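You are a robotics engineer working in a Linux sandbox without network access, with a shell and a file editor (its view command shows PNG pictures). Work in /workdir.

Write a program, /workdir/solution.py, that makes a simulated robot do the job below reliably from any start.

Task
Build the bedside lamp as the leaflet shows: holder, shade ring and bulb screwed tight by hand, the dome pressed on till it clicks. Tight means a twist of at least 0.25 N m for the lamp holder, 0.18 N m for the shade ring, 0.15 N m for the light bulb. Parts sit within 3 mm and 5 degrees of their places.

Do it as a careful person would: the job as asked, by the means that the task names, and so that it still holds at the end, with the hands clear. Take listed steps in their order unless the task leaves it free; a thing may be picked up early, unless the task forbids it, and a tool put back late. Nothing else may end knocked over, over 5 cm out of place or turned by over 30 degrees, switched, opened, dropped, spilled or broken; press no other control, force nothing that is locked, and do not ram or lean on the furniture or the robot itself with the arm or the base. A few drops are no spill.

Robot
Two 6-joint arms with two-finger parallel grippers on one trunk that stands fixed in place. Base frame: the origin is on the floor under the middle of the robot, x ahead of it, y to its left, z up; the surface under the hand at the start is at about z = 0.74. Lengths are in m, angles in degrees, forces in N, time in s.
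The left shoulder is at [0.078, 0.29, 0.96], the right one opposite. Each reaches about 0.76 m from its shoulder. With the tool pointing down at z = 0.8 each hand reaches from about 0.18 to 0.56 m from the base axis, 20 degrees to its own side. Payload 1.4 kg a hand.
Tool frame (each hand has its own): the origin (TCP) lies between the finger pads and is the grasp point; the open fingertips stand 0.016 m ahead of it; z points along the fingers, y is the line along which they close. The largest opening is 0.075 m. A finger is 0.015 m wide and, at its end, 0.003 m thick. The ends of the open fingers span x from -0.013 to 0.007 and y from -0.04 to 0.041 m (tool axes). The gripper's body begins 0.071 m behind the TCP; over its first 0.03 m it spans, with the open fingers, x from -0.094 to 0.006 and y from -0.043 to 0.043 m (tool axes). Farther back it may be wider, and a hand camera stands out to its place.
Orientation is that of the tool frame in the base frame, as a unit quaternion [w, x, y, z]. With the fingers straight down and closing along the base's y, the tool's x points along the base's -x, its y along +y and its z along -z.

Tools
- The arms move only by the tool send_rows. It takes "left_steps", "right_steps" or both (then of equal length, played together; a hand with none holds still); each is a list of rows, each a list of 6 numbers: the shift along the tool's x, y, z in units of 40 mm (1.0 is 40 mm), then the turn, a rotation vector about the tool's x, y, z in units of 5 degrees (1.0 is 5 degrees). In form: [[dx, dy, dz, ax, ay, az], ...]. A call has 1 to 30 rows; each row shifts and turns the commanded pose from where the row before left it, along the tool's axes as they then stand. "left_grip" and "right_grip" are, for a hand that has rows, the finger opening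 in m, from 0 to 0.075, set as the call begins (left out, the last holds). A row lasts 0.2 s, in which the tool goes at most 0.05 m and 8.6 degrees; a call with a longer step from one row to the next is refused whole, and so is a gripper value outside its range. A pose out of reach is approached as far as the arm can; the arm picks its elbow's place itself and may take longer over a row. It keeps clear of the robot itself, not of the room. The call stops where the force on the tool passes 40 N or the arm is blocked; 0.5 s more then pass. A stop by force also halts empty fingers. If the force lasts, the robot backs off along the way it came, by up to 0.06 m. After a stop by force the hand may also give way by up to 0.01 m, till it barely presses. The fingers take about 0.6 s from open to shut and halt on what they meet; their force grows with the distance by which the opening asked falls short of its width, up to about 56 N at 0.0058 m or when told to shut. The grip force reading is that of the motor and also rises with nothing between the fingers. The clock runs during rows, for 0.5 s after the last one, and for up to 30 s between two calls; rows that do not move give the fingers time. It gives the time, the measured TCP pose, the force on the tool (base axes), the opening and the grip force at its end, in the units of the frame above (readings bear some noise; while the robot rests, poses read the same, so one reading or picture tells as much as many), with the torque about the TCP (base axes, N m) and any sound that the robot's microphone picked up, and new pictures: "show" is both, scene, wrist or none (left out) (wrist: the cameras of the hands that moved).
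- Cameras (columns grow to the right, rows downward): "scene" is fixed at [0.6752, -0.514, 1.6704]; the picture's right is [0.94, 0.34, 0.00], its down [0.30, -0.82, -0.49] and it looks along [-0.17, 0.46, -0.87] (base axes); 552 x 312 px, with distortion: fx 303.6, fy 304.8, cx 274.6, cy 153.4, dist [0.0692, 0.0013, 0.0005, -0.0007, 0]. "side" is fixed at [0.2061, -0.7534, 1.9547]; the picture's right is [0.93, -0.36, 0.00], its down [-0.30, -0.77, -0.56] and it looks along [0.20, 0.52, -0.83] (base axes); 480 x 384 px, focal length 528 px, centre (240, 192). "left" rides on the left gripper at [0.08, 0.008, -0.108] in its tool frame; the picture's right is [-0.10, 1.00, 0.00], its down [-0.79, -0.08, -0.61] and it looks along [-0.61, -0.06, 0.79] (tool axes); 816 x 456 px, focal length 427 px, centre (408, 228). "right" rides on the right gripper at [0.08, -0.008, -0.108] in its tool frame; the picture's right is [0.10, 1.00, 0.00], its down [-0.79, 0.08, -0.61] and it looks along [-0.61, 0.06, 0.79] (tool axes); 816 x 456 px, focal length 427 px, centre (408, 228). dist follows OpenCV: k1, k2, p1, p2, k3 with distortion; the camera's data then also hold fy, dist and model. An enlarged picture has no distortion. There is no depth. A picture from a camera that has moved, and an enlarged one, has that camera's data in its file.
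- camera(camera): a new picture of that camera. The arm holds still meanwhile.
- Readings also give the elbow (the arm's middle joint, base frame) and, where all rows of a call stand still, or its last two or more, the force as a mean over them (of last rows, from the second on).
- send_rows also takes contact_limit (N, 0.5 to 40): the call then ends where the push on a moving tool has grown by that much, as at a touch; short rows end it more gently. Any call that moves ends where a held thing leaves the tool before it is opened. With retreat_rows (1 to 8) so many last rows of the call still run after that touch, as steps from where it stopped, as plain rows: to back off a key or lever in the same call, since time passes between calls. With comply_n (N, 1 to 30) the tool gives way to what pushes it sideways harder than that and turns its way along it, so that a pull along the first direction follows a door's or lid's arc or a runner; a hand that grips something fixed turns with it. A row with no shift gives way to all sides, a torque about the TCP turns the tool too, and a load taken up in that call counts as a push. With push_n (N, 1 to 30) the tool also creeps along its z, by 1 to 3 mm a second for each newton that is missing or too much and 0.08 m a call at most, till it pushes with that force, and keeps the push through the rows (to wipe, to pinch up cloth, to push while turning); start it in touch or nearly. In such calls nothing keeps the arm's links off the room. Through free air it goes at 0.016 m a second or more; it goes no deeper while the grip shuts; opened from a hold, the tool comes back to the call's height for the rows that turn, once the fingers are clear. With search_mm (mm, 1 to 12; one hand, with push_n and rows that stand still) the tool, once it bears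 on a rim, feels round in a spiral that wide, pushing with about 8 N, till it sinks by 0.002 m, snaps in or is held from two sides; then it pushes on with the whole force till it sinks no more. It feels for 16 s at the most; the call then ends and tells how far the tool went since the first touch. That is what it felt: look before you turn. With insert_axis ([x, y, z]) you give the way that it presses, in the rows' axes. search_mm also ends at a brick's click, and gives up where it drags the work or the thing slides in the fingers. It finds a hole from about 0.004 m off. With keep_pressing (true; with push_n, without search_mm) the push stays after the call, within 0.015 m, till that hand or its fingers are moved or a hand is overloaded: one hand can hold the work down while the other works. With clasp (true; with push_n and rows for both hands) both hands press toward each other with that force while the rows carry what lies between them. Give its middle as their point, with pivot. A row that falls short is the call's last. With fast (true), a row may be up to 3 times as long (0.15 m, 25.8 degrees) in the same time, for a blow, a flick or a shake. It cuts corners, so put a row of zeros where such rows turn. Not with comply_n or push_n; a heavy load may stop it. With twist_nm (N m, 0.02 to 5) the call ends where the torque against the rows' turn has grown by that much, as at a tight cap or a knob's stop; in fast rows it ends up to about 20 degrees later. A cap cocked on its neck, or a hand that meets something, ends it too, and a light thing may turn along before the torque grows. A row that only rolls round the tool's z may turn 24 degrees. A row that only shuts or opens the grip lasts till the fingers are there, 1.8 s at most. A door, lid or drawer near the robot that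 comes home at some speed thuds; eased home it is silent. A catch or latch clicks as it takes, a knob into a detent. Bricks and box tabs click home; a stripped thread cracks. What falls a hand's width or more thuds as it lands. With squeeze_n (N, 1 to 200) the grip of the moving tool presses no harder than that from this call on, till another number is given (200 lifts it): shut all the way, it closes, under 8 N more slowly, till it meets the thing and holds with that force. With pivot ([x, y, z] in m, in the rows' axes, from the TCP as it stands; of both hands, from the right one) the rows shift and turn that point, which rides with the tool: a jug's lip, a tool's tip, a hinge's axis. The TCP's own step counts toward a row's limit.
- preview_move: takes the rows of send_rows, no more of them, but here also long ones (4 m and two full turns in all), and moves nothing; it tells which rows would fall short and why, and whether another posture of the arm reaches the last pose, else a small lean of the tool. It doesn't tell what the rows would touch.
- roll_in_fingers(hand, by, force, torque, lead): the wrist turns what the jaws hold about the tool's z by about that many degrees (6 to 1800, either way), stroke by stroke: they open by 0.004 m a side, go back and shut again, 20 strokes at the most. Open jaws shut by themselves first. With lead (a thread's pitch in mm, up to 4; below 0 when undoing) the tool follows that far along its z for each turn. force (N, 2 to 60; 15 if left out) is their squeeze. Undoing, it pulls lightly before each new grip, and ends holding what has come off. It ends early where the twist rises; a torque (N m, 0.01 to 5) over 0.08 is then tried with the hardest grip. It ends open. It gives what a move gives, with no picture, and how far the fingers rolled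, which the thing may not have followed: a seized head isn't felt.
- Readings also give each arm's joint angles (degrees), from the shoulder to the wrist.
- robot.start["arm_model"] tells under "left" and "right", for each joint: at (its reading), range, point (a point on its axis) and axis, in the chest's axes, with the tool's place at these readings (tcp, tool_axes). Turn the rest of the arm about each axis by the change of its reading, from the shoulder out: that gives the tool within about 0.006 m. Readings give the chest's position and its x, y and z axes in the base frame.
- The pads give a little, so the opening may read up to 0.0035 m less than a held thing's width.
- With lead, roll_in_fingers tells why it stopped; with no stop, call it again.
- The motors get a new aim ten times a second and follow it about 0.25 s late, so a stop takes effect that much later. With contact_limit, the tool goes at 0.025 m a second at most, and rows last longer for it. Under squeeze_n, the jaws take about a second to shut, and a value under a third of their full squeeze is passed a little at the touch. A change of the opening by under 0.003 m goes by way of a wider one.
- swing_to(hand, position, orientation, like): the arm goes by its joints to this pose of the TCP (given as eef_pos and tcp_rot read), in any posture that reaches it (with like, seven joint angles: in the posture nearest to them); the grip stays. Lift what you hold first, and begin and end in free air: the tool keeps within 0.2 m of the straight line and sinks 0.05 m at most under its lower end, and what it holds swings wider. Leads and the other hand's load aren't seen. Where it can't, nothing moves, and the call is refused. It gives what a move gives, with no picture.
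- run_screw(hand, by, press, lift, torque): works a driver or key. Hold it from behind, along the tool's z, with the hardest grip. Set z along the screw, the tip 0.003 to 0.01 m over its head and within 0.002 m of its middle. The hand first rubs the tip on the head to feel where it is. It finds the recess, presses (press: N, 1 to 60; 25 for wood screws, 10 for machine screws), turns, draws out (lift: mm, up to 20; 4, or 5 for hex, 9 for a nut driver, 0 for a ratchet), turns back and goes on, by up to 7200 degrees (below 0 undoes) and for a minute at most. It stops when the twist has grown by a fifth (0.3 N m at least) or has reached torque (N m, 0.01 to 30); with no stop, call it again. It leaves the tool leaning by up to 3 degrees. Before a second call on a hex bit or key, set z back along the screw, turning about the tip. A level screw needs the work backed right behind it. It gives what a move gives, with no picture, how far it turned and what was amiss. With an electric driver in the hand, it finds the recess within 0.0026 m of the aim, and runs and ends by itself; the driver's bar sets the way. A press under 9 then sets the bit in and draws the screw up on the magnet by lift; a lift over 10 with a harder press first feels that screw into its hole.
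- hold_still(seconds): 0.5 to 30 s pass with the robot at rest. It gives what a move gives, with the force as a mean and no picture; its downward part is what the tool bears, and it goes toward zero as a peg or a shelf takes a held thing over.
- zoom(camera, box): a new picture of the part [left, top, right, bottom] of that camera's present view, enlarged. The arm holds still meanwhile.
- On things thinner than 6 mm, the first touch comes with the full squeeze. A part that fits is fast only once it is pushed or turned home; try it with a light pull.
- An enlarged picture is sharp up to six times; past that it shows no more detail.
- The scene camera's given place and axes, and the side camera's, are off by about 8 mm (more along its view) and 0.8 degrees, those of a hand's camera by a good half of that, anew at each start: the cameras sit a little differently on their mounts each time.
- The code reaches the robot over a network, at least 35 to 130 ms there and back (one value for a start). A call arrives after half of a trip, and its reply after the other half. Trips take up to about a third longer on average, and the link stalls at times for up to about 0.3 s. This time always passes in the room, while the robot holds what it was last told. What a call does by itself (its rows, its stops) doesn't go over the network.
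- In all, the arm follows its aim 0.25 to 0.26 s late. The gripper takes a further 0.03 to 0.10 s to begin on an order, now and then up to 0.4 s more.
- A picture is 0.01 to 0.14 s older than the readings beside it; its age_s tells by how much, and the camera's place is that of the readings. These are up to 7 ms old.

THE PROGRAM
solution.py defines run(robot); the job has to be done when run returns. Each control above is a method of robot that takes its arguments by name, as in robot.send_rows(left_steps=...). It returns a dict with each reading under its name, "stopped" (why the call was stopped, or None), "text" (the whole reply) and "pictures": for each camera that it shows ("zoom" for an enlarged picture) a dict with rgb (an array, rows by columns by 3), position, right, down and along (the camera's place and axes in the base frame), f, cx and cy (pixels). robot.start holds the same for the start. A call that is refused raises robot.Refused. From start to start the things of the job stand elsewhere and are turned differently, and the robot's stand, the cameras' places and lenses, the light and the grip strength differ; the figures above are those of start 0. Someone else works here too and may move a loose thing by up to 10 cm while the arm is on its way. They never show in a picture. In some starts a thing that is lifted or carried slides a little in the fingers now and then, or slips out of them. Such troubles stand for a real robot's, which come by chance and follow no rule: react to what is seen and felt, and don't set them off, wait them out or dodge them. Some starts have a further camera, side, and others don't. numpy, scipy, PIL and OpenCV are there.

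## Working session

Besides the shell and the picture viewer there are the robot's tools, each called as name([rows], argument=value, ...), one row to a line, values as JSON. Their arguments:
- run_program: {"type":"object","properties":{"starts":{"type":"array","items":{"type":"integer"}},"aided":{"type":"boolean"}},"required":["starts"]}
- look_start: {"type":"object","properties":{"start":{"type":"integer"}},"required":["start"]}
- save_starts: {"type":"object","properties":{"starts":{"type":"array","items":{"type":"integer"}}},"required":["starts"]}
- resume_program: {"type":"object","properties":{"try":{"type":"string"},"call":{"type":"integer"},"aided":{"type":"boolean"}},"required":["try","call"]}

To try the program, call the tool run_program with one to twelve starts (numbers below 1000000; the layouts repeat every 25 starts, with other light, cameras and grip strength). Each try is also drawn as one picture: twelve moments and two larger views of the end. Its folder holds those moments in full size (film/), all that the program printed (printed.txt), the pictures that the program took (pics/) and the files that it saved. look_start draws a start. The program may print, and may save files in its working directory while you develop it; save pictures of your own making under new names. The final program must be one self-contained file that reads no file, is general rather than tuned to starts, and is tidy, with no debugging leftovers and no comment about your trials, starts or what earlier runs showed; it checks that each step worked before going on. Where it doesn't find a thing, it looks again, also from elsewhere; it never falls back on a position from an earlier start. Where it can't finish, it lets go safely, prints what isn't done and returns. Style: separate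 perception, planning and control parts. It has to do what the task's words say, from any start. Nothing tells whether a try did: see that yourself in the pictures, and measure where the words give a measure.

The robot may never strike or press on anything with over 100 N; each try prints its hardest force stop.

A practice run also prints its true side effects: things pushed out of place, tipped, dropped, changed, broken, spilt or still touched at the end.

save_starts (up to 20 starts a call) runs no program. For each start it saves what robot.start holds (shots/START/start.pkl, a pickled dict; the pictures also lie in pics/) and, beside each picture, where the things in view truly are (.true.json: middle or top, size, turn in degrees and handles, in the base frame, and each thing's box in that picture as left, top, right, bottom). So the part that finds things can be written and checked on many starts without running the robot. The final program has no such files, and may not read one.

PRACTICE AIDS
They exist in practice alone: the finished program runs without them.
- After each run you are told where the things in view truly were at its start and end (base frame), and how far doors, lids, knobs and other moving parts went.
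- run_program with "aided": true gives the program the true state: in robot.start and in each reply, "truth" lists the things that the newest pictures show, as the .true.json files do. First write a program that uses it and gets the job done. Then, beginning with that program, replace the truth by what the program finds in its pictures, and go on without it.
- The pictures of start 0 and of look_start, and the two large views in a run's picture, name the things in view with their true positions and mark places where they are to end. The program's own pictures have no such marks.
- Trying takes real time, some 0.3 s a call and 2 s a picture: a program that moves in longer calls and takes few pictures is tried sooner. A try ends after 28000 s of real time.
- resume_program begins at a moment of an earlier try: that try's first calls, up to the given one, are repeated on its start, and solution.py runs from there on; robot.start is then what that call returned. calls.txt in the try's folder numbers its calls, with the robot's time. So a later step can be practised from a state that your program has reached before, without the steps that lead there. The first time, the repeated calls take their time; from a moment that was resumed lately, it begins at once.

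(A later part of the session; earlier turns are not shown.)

View /workdir/view/a.png

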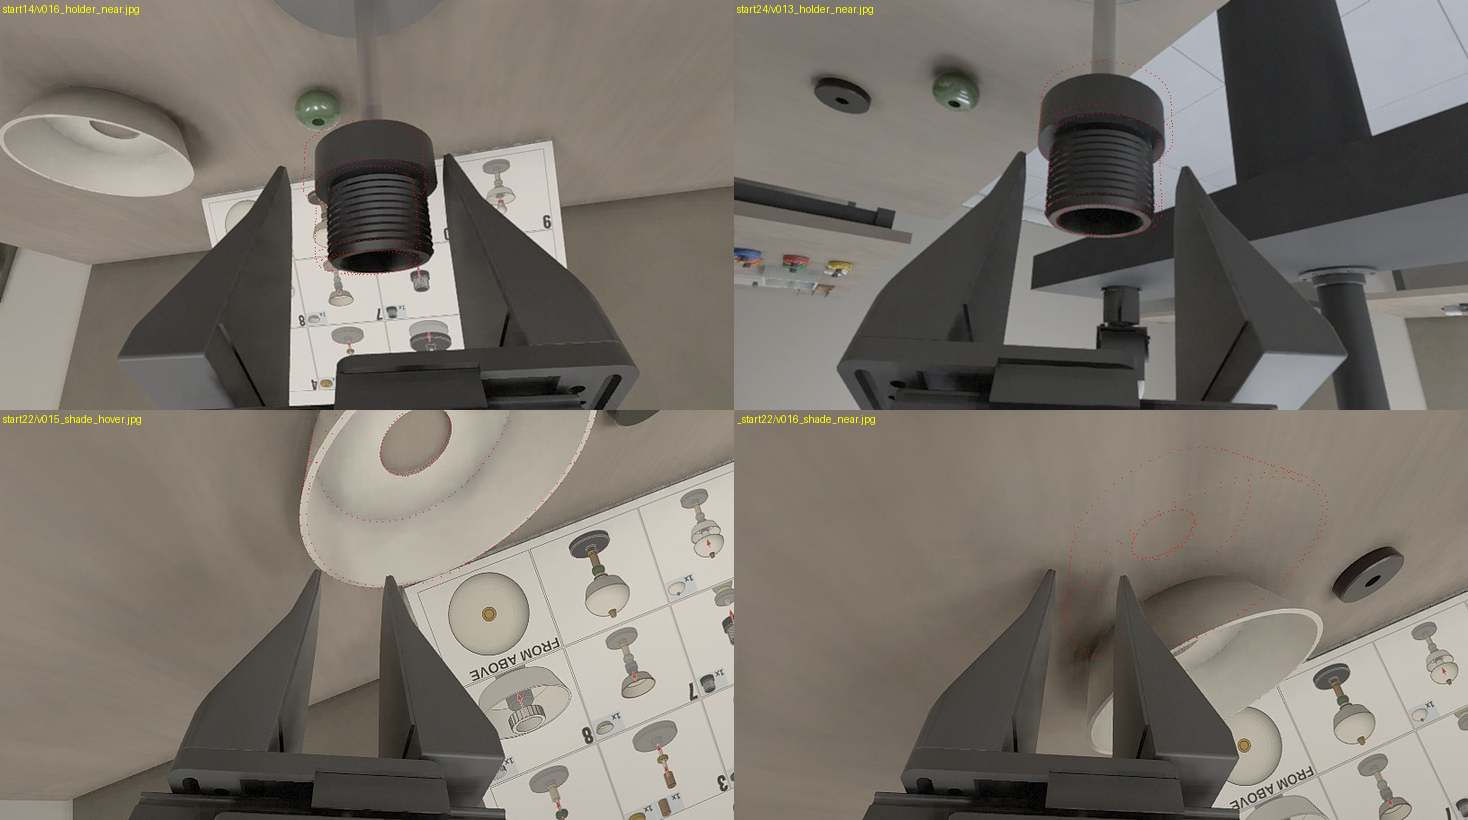

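```bash
cd /workdir && wc -l src/* dev/*.py && cat build.sh && cat src/a_head.py
```

```text
   340 src/a_head.py
   380 src/b_see.py
   228 src/c_plan.py
   213 src/d_move.py
   306 src/e_job.py
    16 dev/an1.py
    17 dev/an2.py
    29 dev/an3.py
    20 dev/an4.py
    21 dev/an5.py
    36 dev/an6.py
    38 dev/an7.py
    12 dev/an8.py
     5 dev/an9.py
   108 dev/base.py
    52 dev/exp.py
     7 dev/exp_stack.py
    10 dev/f2.py
    76 dev/f3.py
    64 dev/fing.py
    69 dev/fitprof.py
    52 dev/harness.py
    42 dev/kin.py
    23 dev/lay.py
    18 dev/lay2.py
    36 dev/lib0.py
     5 dev/load.py
    15 dev/mont.py
    17 dev/plot.py
    51 dev/refine.py
     5 dev/t1.py
    16 dev/t2.py
     7 dev/truth.py
   147 dev/vis.py
  2481 total
#!/bin/bash
cd /workdir
if [ "$1" = final ]; then cat src/*.py | grep -v "#dev$" > solution.py; else cat src/*.py dev/harness.py ${@:-dev/exp.py} > solution.py; fi
python -c "exec(open('/workdir/solution.py').read())"
"""Builds the bedside lamp with two arms.

The file has four parts: geometry, perception, planning and control, followed by the job itself.
Lengths are in metres and angles in radians unless a name or a comment says otherwise.
"""
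import cv2
import numpy as np
from scipy.spatial import ConvexHull
from scipy.spatial.transform import Rotation

MM = 0.001
DEG = np.pi / 180
TABLE = 0.74
UP = np.array([0.0, 0.0, 1.0])
SIDES = ("left", "right")


class Trouble(Exception):
    """A step did not work out."""


# ======================================================================================
# Geometry
# ======================================================================================

def turn(vector):
    """Rotation matrix (or matrices) of a rotation vector."""
    vector = np.asarray(vector, float)
    return Rotation.from_rotvec(vector.reshape(-1, 3)).as_matrix().reshape(vector.shape[:-1] + (3, 3))


def turn_vector(matrix):
    """Rotation vector(s) of a rotation matrix."""
    return Rotation.from_matrix(matrix.reshape(-1, 3, 3)).as_rotvec().reshape(matrix.shape[:-2] + (3,))


def unit(vector):
    return vector / np.maximum(np.linalg.norm(vector, axis=-1, keepdims=True), 1e-12)


def length(vector):
    return np.linalg.norm(vector, axis=-1)


def apply(matrix, vector):
    return (matrix @ np.asarray(vector)[..., None])[..., 0]


def inverse(matrix):
    return np.swapaxes(matrix, -1, -2)


def turn_onto(source, target):
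    """The shortest rotation that takes one direction onto another."""
    axis = np.cross(source, target)
    return turn(unit(axis) * np.arctan2(length(axis), source @ target))


def angle_between(first, second):
    return np.arccos(np.clip(unit(first) @ unit(second), -1, 1))


def heading(angle):
    return np.array([np.cos(angle), np.sin(angle), 0.0])


def bearing(vector):
    return np.arctan2(vector[..., 1], vector[..., 0])


def grid(xs, ys, zs):
    return np.stack(np.meshgrid(xs, ys, zs), -1).reshape(-1, 3)


def tool_axes(yaw, pitch=0.0):
    """Tool pointing down, then pitched away from its camera's side, then yawed."""
    return turn(np.multiply.outer(yaw, UP)) @ turn(np.multiply.outer(pitch, [0, -1, 0])) @ np.diag([-1.0, 1, -1])


class Chain:
    """Kinematics of one arm. Every method takes one posture or an array of them."""

    JOINTS = [0, 1, 3, 4, 5, 6]

    def __init__(self, model, chest_position, chest_axes):
        chest = np.array(chest_axes, float)
        self.points = np.array(model["point"])[self.JOINTS] @ chest + chest_position
        self.axes = unit(np.array(model["axis"])[self.JOINTS] @ chest)
        self.rest = np.array(model["at"])[self.JOINTS] * DEG
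        self.limits = np.array(model["range"])[self.JOINTS].T * DEG
        self.tcp = np.array(model["tcp"]) @ chest + chest_position
        self.tool = turn(turn_vector((np.array(model["tool_axes"]) @ chest).T))
        self.cross = np.cross(np.eye(3), self.axes[:, None])

    def frames(self, joints):
        """The tool's position and axes, and each joint's point and axis."""
        angle = (joints - self.rest)[..., None, None]
        own = np.eye(3) + np.sin(angle) * self.cross + (1 - np.cos(angle)) * (self.cross @ self.cross)
        shape = joints.shape[:-1]
        rotation, point = np.broadcast_to(np.eye(3), shape + (3, 3)), np.broadcast_to(self.points[0], shape + (3,))
        points, axes = [], []
        for k, link in enumerate(np.diff(np.vstack([self.points, self.tcp]), axis=0)):
            points.append(point)
            axes.append(rotation @ self.axes[k])
            rotation = rotation @ own[..., k, :, :]
            point = point + rotation @ link
        return point, rotation @ self.tool, np.stack(points, -2), np.stack(axes, -2)

    def pose(self, joints):
        return self.frames(joints)[:2]

    def mismatch(self, joints, position, rotation):
        """The step from the tool's pose to the given one, and the arm's Jacobian."""
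        tcp, tool, points, axes = self.frames(joints)
        step = np.concatenate([position - tcp, turn_vector(rotation @ inverse(tool))], -1)
        return step, inverse(np.concatenate([np.cross(axes, tcp[..., None, :] - points), axes], -1))

    def solve(self, position, rotation, seed=None):
        """Joint angles for a pose, elbow up, and whether they reach it."""
        if seed is None:
            seed = np.broadcast_to(np.array([0, 30, 80, 45, 90, 0]) * DEG, np.shape(position)[:-1] + (6,)).copy()
            seed[..., 0] = bearing(position - self.points[0])
            off = bearing(np.cross(rotation[..., 1], UP)) - seed[..., 0]
            seed[..., 5] = -((off + np.pi) % (2 * np.pi) - np.pi)
        joints = np.broadcast_to(seed, np.shape(position)[:-1] + (6,))
        for _ in range(30):
            step, jacobian = self.mismatch(joints, position, rotation)
            if np.abs(step).max() < 2e-5:
                break
            change = np.linalg.solve(inverse(jacobian) @ jacobian + 1e-5 * np.eye(6), inverse(jacobian) @ step[..., None])[..., 0]
            change *= np.minimum(1, 0.4 / np.maximum(np.abs(change).max(-1, keepdims=True), 1e-12))
            joints = np.clip(joints + change, self.limits[0] - 8 * DEG, self.limits[1] + 8 * DEG)
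        return joints, np.abs(step).max(-1) < 2e-4

    def measured(self, reply, side):
        """Joint angles of a reply, sharpened with its finer reading of the tool's position."""
        joints = np.array(reply[side + "_joint angles"])[self.JOINTS] * DEG
        w, x, y, z = reply[side + "_tcp_rot"]
        step, jacobian = self.mismatch(joints, np.array(reply[side + "_eef_pos"]), Rotation.from_quat([x, y, z, w]).as_matrix())
        weighted = jacobian.T / np.repeat([0.1 * MM, 0.05 * DEG], 3) ** 2
        return joints + np.linalg.solve(weighted @ jacobian + np.eye(6) / (0.03 * DEG) ** 2, weighted @ step)


def arc(r, z, wide, high, first, last):
    angles = np.linspace(first, last, 14) * DEG
    return list(zip(r + wide * np.cos(angles), z + high * np.sin(angles)))


class Shape:
    """A solid of revolution, given by its section as (radius, height) corners in millimetres."""

    GRAIN = 0.25 * MM

    def __init__(self, corners, colour):
        section = np.array(corners, float) * MM
        self.colour = colour
        self.radius, self.height = section.max(0)
        sides = np.roll(section, -1, 0) - section
        normals = unit(sides[:, ::-1] * [1, -1])
        before = np.roll(normals, 1, 0)
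        sharp = (normals * before).sum(1) < np.cos(25 * DEG)
        first = np.where(sharp[:, None], normals, unit(normals + before))
        last = np.where(np.roll(sharp, -1)[:, None], normals, np.roll(first, -1, 0))
        skin = []
        for k in np.flatnonzero(section[:, 0] + np.roll(section[:, 0], -1) > 0):
            t = np.linspace(0, 1, int(40 * length(sides[k]) / max(self.radius, self.height)) + 2)[:, None]
            skin.append(np.hstack([section[k] + t * sides[k], first[k] + t * (last[k] - first[k])]))
        self.skin = np.vstack(skin)
        self.creases = section[sharp & (section[:, 0] > 0)]
        filled = np.zeros((int(self.height / self.GRAIN) + 9, int(self.radius / self.GRAIN) + 9), np.uint8)
        cv2.fillPoly(filled, [np.round((section / self.GRAIN + [0, 4]) * 16).astype(np.int32)], 1, shift=4)
        self.solid = cv2.erode(filled, np.ones((3, 3), np.uint8)) > 0
        self.cloud = self._spread(self.skin[:, :2], 6 * MM)

    @staticmethod
    def _spread(section, spacing):
        """Points over the surface, about a spacing apart."""
        kept = [section[0]]
        for point in section:
            if length(point - kept[-1]) > 0.8 * spacing:
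                kept.append(point)
        rings = []
        for r, z in kept:
            angles = np.linspace(0, 2 * np.pi, int(np.clip(2 * np.pi * r / spacing, 6, 28)), endpoint=False) + z * 300
            rings.append(np.stack([r * np.cos(angles), r * np.sin(angles), np.full_like(angles, z)], 1))
        return np.vstack(rings)

    def hides(self, points, eye):
        """Which points the solid hides from the eye (all in the solid's own frame)."""
        rays = unit(eye - points)
        middle = UP * self.height / 2 - points
        nearest = (middle * rays).sum(1)
        half = np.sqrt(np.maximum(self.radius ** 2 + self.height ** 2 / 4 - (middle ** 2).sum(1) + nearest ** 2, 0))
        near = (half > 0) & (nearest + half > 0)
        start = np.maximum(nearest - half, 0.4 * MM)[near, None]
        steps = start + np.maximum((nearest + half)[near, None] - start, 0) * np.linspace(0, 1, 70) ** 1.5
        along = points[near, None] + steps[..., None] * rays[near, None]
        row = np.clip(along[..., 2] / self.GRAIN + 4.5, 0, self.solid.shape[0] - 1).astype(int)
        column = np.clip(np.hypot(along[..., 0], along[..., 1]) / self.GRAIN + 0.5, 0, self.solid.shape[1] - 1).astype(int)
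        hidden = np.zeros(len(points), bool)
        hidden[near] = self.solid[row, column].any(1)
        return hidden

    def edges(self, eye, count=72):
        """Visible points of the contour and the creases, with their normals across the sight line."""
        facing = bearing(eye)
        angles = facing + (np.arange(count) + 0.5) * 2 * np.pi / count
        r, z, nr, nz = self.skin.T
        level, sweep = nr * r + nz * (z - eye[2]), nr * np.hypot(eye[0], eye[1])
        grazing = level[:, None] - sweep[:, None] * np.cos(angles - facing)
        i, j = np.nonzero(grazing[:-1] * grazing[1:] < 0)
        share = (grazing[i, j] / (grazing[i, j] - grazing[i + 1, j]))[:, None]
        flank = np.abs(level) < np.abs(sweep)
        aside = np.arccos(level[flank] / sweep[flank])
        skin = np.vstack([self.skin[i] * (1 - share) + self.skin[i + 1] * share, self.skin[flank], self.skin[flank]])
        around = np.concatenate([angles[j], facing + aside, facing - aside])
        outward = np.stack([np.cos(around), np.sin(around), 0 * around], 1)
        points, normals = [outward * skin[:, :1] + UP * skin[:, 1:2]], [outward * skin[:, 2:3] + UP * skin[:, 3:]]
        outward = np.stack([np.cos(angles), np.sin(angles), 0 * angles], 1)
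        for r, z in self.creases:
            points.append(outward * r + UP * z)
            normals.append(np.cross(np.cross(UP, outward), points[-1] - eye))
        points, normals = np.vstack(points), np.vstack(normals)
        seen = ~self.hides(points, eye)
        return points[seen], normals[seen]

    def distance(self, points):
        """Distance from the cylinder that encloses the solid."""
        return np.maximum(length(points[..., :2]) - self.radius, np.abs(points[..., 2] - self.height / 2) - self.height / 2)

    def face(self, eye):
        """Points of the surface that the eye sees."""
        return self.cloud[~self.hides(self.cloud, eye)]


SHAPES = {
    "foot": Shape([(0, 0), (57.5, 0), (57.5, 15), (56, 16.5), (4.75, 16.5), (4.75, 140.5), (3.3, 142), (0, 142)], "grey"),
    "cover": Shape([(60, 0), (62.3, 0), (62.3, 16), (59.3, 19), (16, 20), (13, 23), (13, 34), (5.3, 34), (5.3, 14.5), (60, 14.5)], "dark"),
    "collar": Shape([(5.4, 0), (13, 0), (15, 2), (15, 9), (13, 11.1), (5.4, 11.1)], "brass"),
    "sleeve": Shape([(5.4, 0), (11.8, 0), (11.8, 39.7), (11.3, 40), (5.4, 40)], "walnut"),
    "bead": Shape([(5.4, 0)] + arc(8, 12, 11.8, 12, -90, 90) + [(5.4, 24)], "green"),
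    "spacer": Shape([(5.4, 0), (21, 0), (22, 1), (22, 9), (21, 10.1), (5.4, 10.1)], "dark"),
    "holder": Shape([(0, 0), (23, 0), (23, 15.1), (18.3, 15.1), (18.5, 41.2), (17, 43.6), (14.8, 43.6), (14.8, 17), (0, 17)], "dark"),
    "shade": Shape([(19.4, 0), (54, 0), (70, 39.5), (67.5, 39.5), (52, 2), (19.4, 2)], "linen"),
    "ring": Shape([(19, 0), (24.7, 0), (24.7, 16), (19, 16)], "white"),
    "bulb": Shape([(0, 0), (5.8, 0), (13, 6.4), (13, 20.5), (13.6, 21.5), (15.5, 32.2)] + arc(0, 53.7, 22.5, 22.5, -27, 90), "white"),
    "dome": Shape([(0, 0), (66, 0), (66, 5)] + arc(0, 5, 70.3, 54.6, 0, 81) + [(11, 61.8), (7.1, 61.8), (7.1, 75.5), (0, 75.5)], "white"),
    "stand": Shape([(0, 0), (27, 0), (27, 23), (13.7, 23), (13.7, 5), (0, 5)], "beech"),
}


class Thing:
    """A shape at a place: the middle of its underside, and its axis."""

    def __init__(self, name, position, axis=UP, shape=None):
        self.name, self.shape = name, shape or SHAPES[name]
        self.position, self.axis = np.array(position, float), np.array(axis, float)

    @property
    def axes(self):
        return turn_onto(UP, self.axis)

    @property
    def middle(self):
        return self.at(self.shape.height / 2)

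    @property
    def cloud(self):
        return self.shape.cloud @ self.axes.T + self.position

    def at(self, height):
        return self.position + self.axis * height

    def moved(self, position, axis=None):
        return Thing(self.name, position, self.axis if axis is None else axis, self.shape)

    def carried(self, position, rotation):
        """This thing, given in a tool's frame, as it lies in the room."""
        return self.moved(position + rotation @ self.position, rotation @ self.axis)

    def within(self, position, rotation):
        """This thing as it lies in a tool's frame."""
        return self.moved((self.position - position) @ rotation, self.axis @ rotation)

    def hides(self, points, eye):
        axes = self.axes
        return self.shape.hides((points - self.position) @ axes, (eye - self.position) @ axes)


class Block:
    """A convex piece of the gripper, in the tool's frame."""

    def __init__(self, corners):
        self.corners = np.array(corners, float) * MM
        planes = ConvexHull(self.corners).equations
        self.planes = planes[np.unique(planes.round(5), axis=0, return_index=True)[1]]

    @staticmethod
    def box(xs, ys, zs):
        return Block([(x, y, z) for x in xs for y in ys for z in zs])

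    def distance(self, points):
        return (points @ self.planes[:, :3].T + self.planes[:, 3]).max(-1)

    def hides(self, points, eye, grow):
        start = self.planes[:, :3] @ eye + self.planes[:, 3] - grow
        rate = (points - eye) @ self.planes[:, :3].T
        crossing = -start / np.where(np.abs(rate) < 1e-12, 1e-12, rate)
        return np.maximum(np.where(rate < 0, crossing, 0).max(1), 0) < np.minimum(np.where(rate >= 0, crossing, 1).min(1), 1)


# A finger's y is counted outward from its pad.
FINGER = [Block([(6, 0, 16), (-5.5, 0, 16), (6, 2.8, 16), (-5.5, 2.8, 16), (6, 0, -11), (6, 7.5, -11), (-28, 0, -11), (-28, 5, -11)]),
          Block([(6, 0, -11), (6, 7.5, -11), (-28, 0, -11), (-28, 5, -11), (7, 0, -71), (7, 28, -71), (7, 26, -56), (-90, 0, -71), (-90, 10, -71)])]
PALM = Block.box((-94, 7), (-46, 46), (-105, -71))
RACKS = Block.box((-94, 9), (-70, 70), (-105, -58))
WRIST = Block.box((-84, -4), (-40, 40), (-180, -105))
CAMERA = Block.box((0, 104), (-24, 24), (-132, -92))
FINGER_OUTLINE = np.array([(6.18, 25.88, -55.72), (5.92, 7.53, -11.09), (5.79, 2.69, 16.49), (5.71, 0, 15.49), (4.41, 0, 16.12),
                           (-5.16, 0, 16.02), (-17.02, 0, 3.01), (-25.95, 0, -10.23), (-41.46, 0, -33.17)]) * MM
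OPEN = 75 * MM


def from_pad(points, opening):
    """Tool-frame points as the nearer finger has them."""
    return np.stack([points[..., 0], np.abs(points[..., 1]) - opening / 2, points[..., 2]], -1)


class Gripper:
    """A hand at a pose, as something that stands in a camera's way."""

    def __init__(self, pose, opening, grow, blocks=(RACKS, WRIST, CAMERA)):
        self.pose, self.opening, self.grow, self.blocks = pose, opening, grow, blocks

    def hides(self, points, eye):
        tcp, tool = self.pose
        points, eye, pad = (points - tcp) @ tool, (eye - tcp) @ tool, np.array([0, self.opening / 2, 0])
        return np.any([block.hides(points, eye, self.grow) for block in self.blocks] +
                      [block.hides(points * flip - pad, eye * flip - pad, self.grow)
                       for block in FINGER for flip in ([1, 1, 1], [1, -1, 1])], 0)
```

```bash
cd /workdir && cat src/b_see.py
```

```text
# ======================================================================================
# Perception
# ======================================================================================

class Rig:
    """An arm and its hand camera, with the errors that have been learnt about them.

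    A posture is a pair of rows: the joint readings, and how far each joint's play is taken up (-1 to 1).
    The errors are joint offsets, joint play, a shift of the base, and a shift and a turn of the camera's mount.
    """

    OFFSETS, PLAY, BASE, MOUNT = slice(0, 6), slice(6, 12), slice(12, 15), slice(15, 21)

    def __init__(self, start, side):
        self.side = side
        self.chain = Chain(start["arm_model"][side], start["chest position"], start["chest axes"])
        tcp, tool = self.chain.pose(self.chain.measured(start, side))
        picture = start["pictures"][side]
        self.eye = (picture["position"] - tcp) @ tool
        self.eye_axes = tool.T @ picture_axes(picture)
        self.expected = np.zeros(21)
        self.expected[self.PLAY] = np.array([-0.2, -0.07, -0.04, -0.04, -0.08, -0.09]) * DEG
        self.spread = np.concatenate([np.array([0.4, 0.5, 0.5, 4, 4, 4]) * DEG, [0.04 * DEG] * 6,
                                      [15 * MM] * 3, [4 * MM] * 3, [0.4 * DEG] * 3])
        self.errors = self.expected.copy()

    @property
    def base(self):
        return self.chain.points[0] + self.errors[self.BASE]

    def tool(self, posture, errors=None):
        errors = self.errors if errors is None else errors
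        position, rotation = self.chain.pose(posture[..., 0, :] + errors[self.OFFSETS] + posture[..., 1, :] * errors[self.PLAY])
        return position + errors[self.BASE], rotation

    def camera(self, posture, errors=None):
        errors = self.errors if errors is None else errors
        position, rotation = self.tool(posture, errors)
        rotation = rotation @ turn(errors[self.MOUNT][3:])
        return position + rotation @ (self.eye + errors[self.MOUNT][:3]), rotation @ self.eye_axes

    def frames(self, joints):
        """Like Chain.frames, for joint readings, in the room."""
        tcp, tool, points, axes = self.chain.frames(joints + self.errors[self.OFFSETS])
        return tcp + self.errors[self.BASE], tool, points + self.errors[self.BASE], axes

    def solve(self, position, rotation, seed=None):
        """Joint readings that put the tool at a pose, and their least distance from a joint limit (below 0: out of reach)."""
        offsets = self.errors[self.OFFSETS]
        joints, reached = self.chain.solve(position - self.errors[self.BASE], rotation, None if seed is None else seed + offsets)
        joints = joints - offsets
        room = np.minimum(joints - self.chain.limits[0], self.chain.limits[1] - joints).min(-1)
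        return joints, np.where(reached, room, -1.0)


def picture_axes(picture):
    return turn(turn_vector(np.stack([picture["right"], picture["down"], picture["along"]], 1)))


def sample(image, pixels):
    pixels = pixels.astype(np.float32)
    return cv2.remap(image, pixels[..., 0], pixels[..., 1], cv2.INTER_LINEAR, borderMode=cv2.BORDER_REPLICATE)


class View:
    """A picture with its camera. A hand camera's view also knows the arm's posture and the fingers' opening."""

    def __init__(self, picture, rig=None, posture=None, opening=None):
        self.rgb, self.focal = picture["rgb"], picture["f"]
        self.centre = np.array([picture["cx"], picture["cy"]]) - 0.5
        if "dist" in picture:
            lens = np.array([[self.focal, 0, self.centre[0]], [0, picture["fy"], self.centre[1]], [0, 0, 1]])
            ideal = np.array([[self.focal, 0, self.centre[0]], [0, self.focal, self.centre[1]], [0, 0, 1]])
            self.rgb = cv2.undistort(self.rgb, lens, np.array(picture["dist"]), None, ideal)
        self.image = cv2.GaussianBlur(self.rgb.astype(np.float32), (0, 0), 0.7) + 12
        self.size = np.array(self.rgb.shape[1::-1])
        self.position, self.axes = np.array(picture["position"], float), picture_axes(picture)
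        self.rig, self.posture, self.opening, self.blinds = rig, posture, opening, []
        self.refresh()

    def refresh(self):
        """Takes over the rig's latest calibration."""
        if self.rig:
            self.position, self.axes = self.rig.camera(self.posture)
            self.tool = self.rig.tool(self.posture)
            self.blinds = [Gripper(self.tool, self.opening, 0.8 * MM, [RACKS])]

    def local(self, points):
        return (points - self.position) @ self.axes

    def project(self, points):
        local = self.local(points)
        return local[..., :2] / np.maximum(local[..., 2:], 1e-3) * self.focal + self.centre

    def shows(self, points, others=()):
        """Which points lie in the picture and behind neither the fingers nor the other things."""
        pixels = self.project(points)
        seen = (pixels > 2).all(1) & (pixels < self.size - 3).all(1) & (self.local(points)[:, 2] > 0.02)
        for other in [*self.blinds, *others]:
            if seen.any():
                seen[seen] = ~other.hides(points[seen], self.position)
        return seen

    def across(self, normals):
        return unit((normals @ self.axes)[:, :2])

    def outline(self, thing, others=(), spacing=3.0):
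        """Points on the edges that a thing would show, and the edges' normals in the picture."""
        axes = thing.axes
        points, normals = thing.shape.edges((self.position - thing.position) @ axes)
        points, normals = points @ axes.T + thing.position, normals @ axes.T
        kept = np.unique((self.project(points) // spacing) @ [1, 5000], return_index=True)[1]
        kept = kept[self.shows(points[kept], others)]
        return points[kept], self.across(normals[kept])

    def leverage(self, points, normals):
        """How far each edge moves in the picture, along its normal, for a shift of its point."""
        local = self.local(points)
        slope = -(normals * local[:, :2]).sum(1, keepdims=True) / local[:, 2:]
        return np.hstack([normals, slope]) * self.focal / local[:, 2:] @ self.axes.T

    def contrast(self, points, normals, reach):
        """Slope of the picture, and its brightness, at each whole pixel from -reach to reach along the normals."""
        line = self.project(points)[:, None] + np.arange(-reach - 1, reach + 2)[:, None] * normals[:, None]
        total = sum(sample(self.image, line + aside * normals[:, None, ::-1] * [-1, 1]) for aside in (-1, 0, 1))
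        return length(total[:, 2:] - total[:, :-2]) / 2, total[:, 1:-1].mean(2)

    def seek(self, points, normals, reach):
        """Offset in pixels of the likeliest edge near each point, and how much to trust it (0 to 1)."""
        reach = int(np.ceil(reach)) + 1
        slope, brightness = self.contrast(points, normals, reach)
        strength, offsets = (slope / brightness)[:, 1:-1], np.arange(1 - reach, reach)
        crest = (slope[:, 1:-1] >= slope[:, :-2]) & (slope[:, 1:-1] >= slope[:, 2:])
        merit = crest * np.minimum(strength, 0.08 + 0.1 * strength) * np.exp(-2 * (offsets / reach) ** 2)
        best, fine, _ = peaks(slope, merit)
        return offsets[best] + fine, np.clip(strength[np.arange(len(best)), best] / 0.04, 0, 1) ** 2 * (merit.max(1) > 0)


def peaks(slope, merit):
    """For each row: the inner column of the highest merit, the slope's crest relative to it, and the slope there."""
    best = merit.argmax(1)
    before, peak, after = (slope[np.arange(len(best)), best + k] for k in range(3))
    return best, np.clip(0.5 * (before - after) / np.minimum(before - 2 * peak + after, -1e-6), -0.5, 0.5), peak


def robust_step(jacobian, offsets, trust, scale, prior, pull):
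    """Least-squares step that discounts outliers; prior is a precision, pull the step that it wants."""
    step = np.zeros(len(prior))
    for _ in range(6):
        weight = trust / (1 + ((offsets - jacobian @ step) / scale) ** 2) ** 2
        information = jacobian.T @ (jacobian * weight[:, None])
        step = np.linalg.solve(information + prior, jacobian.T @ (weight * offsets) + prior @ pull)
    return step, information


class Fit:
    """Things that move as one, fitted to the edges in a view.

    spread tells how far they may be from where they are thought to be (x, y, z), and tilt how far they may lean.
    point is where the first thing's axis is found at the pivot's height, and covariance how sure that is.
    support is the share of the outline that was found, out of count points.
    """

    def __init__(self, view, things, spread, others=(), tilt=1e-5, pivot=None):
        self.view, self.things, self.others = view, list(things), list(others)
        self.pivot = things[0].shape.height / 2 if pivot is None else pivot
        self.support, self.count = 0.0, 0
        spread = np.concatenate([np.broadcast_to(spread, 3), [tilt] * 3])
        prior, self.covariance = np.diag(spread ** -2), np.diag(spread[:3] ** 2)
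        start, upright = self.point, self.thing.axis
        if not self.trace():
            return
        self.shift(np.concatenate([self.search(spread[:3]), np.zeros(3)]))
        sway = np.clip(2 * tilt * things[0].shape.radius * view.focal / length(start - view.position), 4, 14)
        for reach, afresh in ((sway, True), (0.7 * sway, False), (0.5 * sway, False), (2, True), (2, False)):
            if afresh and not self.trace():
                return
            lever = view.leverage(self.points, self.normals)
            jacobian = np.hstack([lever, np.cross(self.points - self.point, lever)])
            offsets, trust = view.seek(self.points, self.normals, reach)
            pull = np.concatenate([start - self.point, np.cross(self.thing.axis, upright)])
            step, information = robust_step(jacobian, offsets, trust, max(0.3 * reach, 0.7), prior, pull)
            self.shift(step)
        self.count, self.covariance = len(offsets), np.linalg.inv(information + prior)[:3, :3]
        self.support = np.mean((np.abs(offsets - jacobian @ step) < 1) & (trust > 0.2))

    @property
    def thing(self):
        return self.things[0]

    @property
    def point(self):
        return self.thing.at(self.pivot)

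    def trace(self):
        outlines = [self.view.outline(thing, [t for t in self.things if t is not thing] + self.others) for thing in self.things]
        self.points, self.normals = (np.concatenate(column) for column in zip(*outlines))
        return len(self.points) >= 8

    def shift(self, step):
        pivot, rotation = self.point, turn(step[3:])
        self.points = pivot + step[:3] + (self.points - pivot) @ rotation.T
        self.things = [t.moved(pivot + step[:3] + rotation @ (t.position - pivot), rotation @ t.axis) for t in self.things]

    def search(self, spread):
        """The shift, out to three spreads, that lays most of the outline on edges."""
        lever = self.view.leverage(self.points, self.normals) * spread
        ways = np.linalg.svd(lever, full_matrices=False)[2]
        pixels = np.abs(lever @ ways.T).max(0)
        fineness = max(1.5, pixels.max() / 6)
        steps = grid(*[np.arange(-count, count + 1) * fineness / size for size in pixels + 1e-6 for count in [int(3 * size / fineness)]])
        steps = steps[length(steps) < 3.01]
        reach = int(3 * length(pixels)) + 2
        strength = np.minimum(np.divide(*self.view.contrast(self.points, self.normals, reach)), 0.08)
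        strength = cv2.GaussianBlur(strength, (0, 0), 0.6 * fineness, sigmaY=0.01)
        merit = strength[np.arange(len(lever)), np.rint(steps @ ways @ lever.T).astype(int) + reach].mean(1)
        return steps[(merit * (1 - 0.02 * length(steps) ** 2)).argmax()] @ ways * spread


def fit_in_hand(view, load, others, pivot=None):
    """Fits a part in its own hand's view; it may have slid, or swung about the line between the fingers."""
    best = Fit(view, [load], 0.8 * MM, others, 2 * DEG, pivot)
    tcp, tool = view.tool
    for swing in (0, 8, -8, 16, -16, 26, -26):
        if best.support > 0.66:
            break
        rotation = turn(tool[:, 1] * swing * DEG)
        fit = Fit(view, [load.moved(tcp + rotation @ (load.position - tcp), rotation @ load.axis)], 3.5 * MM, others, 4 * DEG, pivot)
        best = fit if fit.support > best.support + 0.04 else best
    return best


class Estimate:
    """A place that is known ever better as sightings of it come in."""

    def __init__(self, point, spread):
        self.point, self.covariance = point, np.eye(3) * spread ** 2

    def blur(self, spread):
        self.covariance = self.covariance + np.eye(3) * spread ** 2

    def sight(self, origin, first, second):
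        """Takes in that the place lies from the origin as the second fit's point lies from the first's."""
        ray = unit(first.point - first.view.position)
        noise = first.covariance + second.covariance + np.eye(3) * (0.1 * MM) ** 2 + np.outer(ray, ray) * (2 * MM) ** 2
        gain = self.covariance @ np.linalg.inv(self.covariance + noise)
        self.point = self.point + gain @ (origin + second.point - first.point - self.point)
        self.covariance = self.covariance - gain @ self.covariance

    @property
    def doubt(self):
        """The level direction in which the place is least sure, as long as the spread there."""
        variances, ways = np.linalg.eigh(self.covariance[:2, :2])
        return np.append(ways[:, 1], 0) * np.sqrt(variances[1])


def find_fingers(rig, views):
    """Learns how the hand camera sits on its mount from the dark outline of the open fingers. Gives the share found."""
    image = np.median([view.image.mean(2) for view in views], 0).astype(np.float32)
    counts = (14, 12, 3, 2, 6, 6, 6, 6)
    sides = np.repeat(np.diff(FINGER_OUTLINE, axis=0), counts, 0)
    shares = np.concatenate([(np.arange(count) + 0.5) / count for count in counts])[:, None]
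    finger = np.repeat(FINGER_OUTLINE[:-1], counts, 0) + shares * sides + [0, OPEN / 2, 0]
    points, sides = np.vstack([finger, finger * [1, -1, 1]]), np.vstack([sides, sides * [-1, 1, -1]])

    def project(points, mount):
        local = (points @ turn(mount[..., 3:]) - rig.eye - mount[..., None, :3]) @ rig.eye_axes
        return local[..., :2] / local[..., 2:] * views[0].focal + views[0].centre

    def outward(mount):
        return unit(project(points + 0.01 * sides, mount) - project(points, mount))[:, ::-1] * [-1, 1]

    mounts = np.pad(grid(*[np.arange(-16, 17, 1.25) * MM] * 3), ((0, 0), (0, 3)))
    smooth, pixels, normals = cv2.GaussianBlur(np.log(image), (0, 0), 1.5), project(points, mounts), 2.5 * outward(np.zeros(6))
    mount = mounts[np.clip(sample(smooth, pixels + normals) - sample(smooth, pixels - normals), -0.1, 0.25).sum(1).argmax()]
    prior = np.diag(np.repeat([8 * MM, 0.6 * DEG], 3) ** -2)
    for reach in (5, 4, 3, 2, 2):
        pixels, normals, offsets = project(points, mount), outward(mount), np.arange(-reach - 2, reach + 3)
        profile = sample(image, pixels[:, None] + offsets[:, None] * normals[:, None])
        slope = (profile[:, 2:] - profile[:, :-2]) / 2
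        best, fine, height = peaks(slope, slope[:, 1:-1] * np.exp(-0.5 * (offsets[2:-2] / reach) ** 2))
        found, trust = offsets[2:-2][best] + fine, np.clip(height / profile.mean(1) / 0.04, 0, 1) ** 2 * (pixels[:, 1] < 395)
        jacobian = ((project(points, mount + np.eye(6) * 1e-6) - pixels) * normals).sum(2).T / 1e-6
        mount = mount + robust_step(jacobian, found, trust, 0.3 * reach, prior, -mount)[0]
    rig.errors[Rig.MOUNT] = rig.expected[Rig.MOUNT] = mount
    rig.spread[Rig.MOUNT] = np.repeat([0.35 * MM, 0.15 * DEG], 3)
    return np.mean((np.abs(found) < 1) & (trust > 0.2))


def align_view(view, things):
    """Moves a badly placed view until the things' outlines lie on its edges."""
    gx, gy = (cv2.Sobel(np.log(view.image), cv2.CV_32F, *order) / 8 for order in ((1, 0), (0, 1)))
    maps = []
    for angle in np.arange(8) * np.pi / 8:
        c, s = np.cos(angle), np.sin(angle)
        directed = np.minimum(length(gx * c + gy * s), 0.1) - np.minimum(length(gy * c - gx * s), 0.1)
        maps.append(cv2.GaussianBlur(np.maximum(directed, 0), (0, 0), 3))
    points, normals = (np.concatenate(column) for column in zip(*(view.outline(thing, spacing=9) for thing in things)))
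    if len(points) < 20:
        return
    kinds = np.round(bearing(normals) / np.pi * 8).astype(int) % 8
    sway = np.arange(-8, 8.1, 0.5)
    turns = turn(np.stack(np.meshgrid(sway, sway, np.arange(-7.5, 7.6, 1.5)), -1).reshape(-1, 3) * DEG)
    maps, local, merit = np.array(maps), view.local(points), []
    for batch in np.array_split(turns, 12):
        turned = local @ batch
        pixels = (turned[..., :2] / turned[..., 2:] * view.focal + view.centre).round().astype(int)
        inside = (pixels >= 0).all(-1) & (pixels < view.size).all(-1)
        pixels = np.clip(pixels, 0, view.size - 1)
        merit.append((maps[kinds, pixels[..., 1], pixels[..., 0]] * inside).sum(1))
    position, axes = view.position, view.axes
    view.axes = axes @ turns[np.concatenate(merit).argmax()]
    prior = np.diag(1 / np.repeat([0.02, 0.1], 3) ** 2)
    for reach in (14, 10, 7, 5, 3):
        points, normals = (np.concatenate(column) for column in zip(*(view.outline(thing) for thing in things)))
        lever = view.leverage(points, normals)
        pull = np.concatenate([position - view.position, turn_vector(axes @ view.axes.T)])
        step = robust_step(-np.hstack([lever, np.cross(points - view.position, lever)]), *view.seek(points, normals, reach),
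                           0.25 * reach, prior, pull)[0]
        view.position, view.axes = view.position + step[:3], turn(step[3:]) @ view.axes


class Calibration:
    """Finds both rigs' errors and the places of the things on the table together, from all sightings."""

    def __init__(self, rigs):
        self.rigs = rigs
        self.sightings = {rig.side: [] for rig in rigs}
        self.guesses = {}

    def add(self, thing, fit):
        """Notes a fit of a thing that stands still."""
        view = fit.view
        self.guesses.setdefault(thing, thing.position.copy())
        seen = view.local(fit.thing.middle)
        ray, distance = unit(seen), length(seen)
        pixel = distance / view.focal
        depth = distance * (0.006 + 0.3 * pixel / thing.shape.radius)
        floor = np.eye(3) * ((0.3 * MM) ** 2 + (0.0015 * distance) ** 2) + np.outer(ray, ray) * depth ** 2
        covariance = view.axes.T @ fit.covariance @ view.axes + floor
        self.sightings[view.rig.side].append((thing, view.posture, seen, np.linalg.cholesky(np.linalg.inv(covariance)).T))

    def solve(self, rounds=3):
        things = list(self.guesses)
        size = 21 * len(self.rigs)
        for _ in range(rounds):
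            precision = np.concatenate([rig.spread for rig in self.rigs] + [[30 * MM] * 2 * len(things)]) ** -2
            pull = np.concatenate([rig.expected - rig.errors for rig in self.rigs] + [(self.guesses[t] - t.position)[:2] for t in things])
            normal, wanted = np.diag(precision), precision * pull
            for number, rig in enumerate(self.rigs):
                if not self.sightings[rig.side]:
                    continue
                owners, postures, seen, whiten = zip(*self.sightings[rig.side])
                postures, seen, whiten = np.array(postures), np.array(seen), np.array(whiten)
                middles = np.array([thing.middle for thing in owners])

                def misses(errors):
                    position, axes = rig.camera(postures, errors)
                    return apply(whiten, apply(inverse(axes), middles - position) - seen)

                miss = misses(rig.errors)
                jacobian = np.zeros((len(owners), 3, len(precision)))
                for k, nudge in enumerate(np.eye(21) * 1e-6):
                    jacobian[..., 21 * number + k] = (misses(rig.errors + nudge) - miss) / 1e-6
                by_place = whiten @ inverse(rig.camera(postures)[1])
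                for row, thing in enumerate(owners):
                    column = size + 2 * things.index(thing)
                    jacobian[row, :, column:column + 2] = by_place[row, :, :2]
                scale = max(2.5, 1.5 * np.median(length(miss)))
                weight = np.repeat(1 / (1 + (length(miss) / scale) ** 2), 3)
                jacobian = jacobian.reshape(-1, len(precision))
                normal += jacobian.T @ (jacobian * weight[:, None])
                wanted -= jacobian.T @ (weight * miss.ravel())
            step = np.linalg.solve(normal, wanted)
            for number, rig in enumerate(self.rigs):
                rig.errors += step[21 * number:21 * number + 21]
            for thing, shift in zip(things, step[size:].reshape(-1, 2)):
                thing.position[:2] += shift
```

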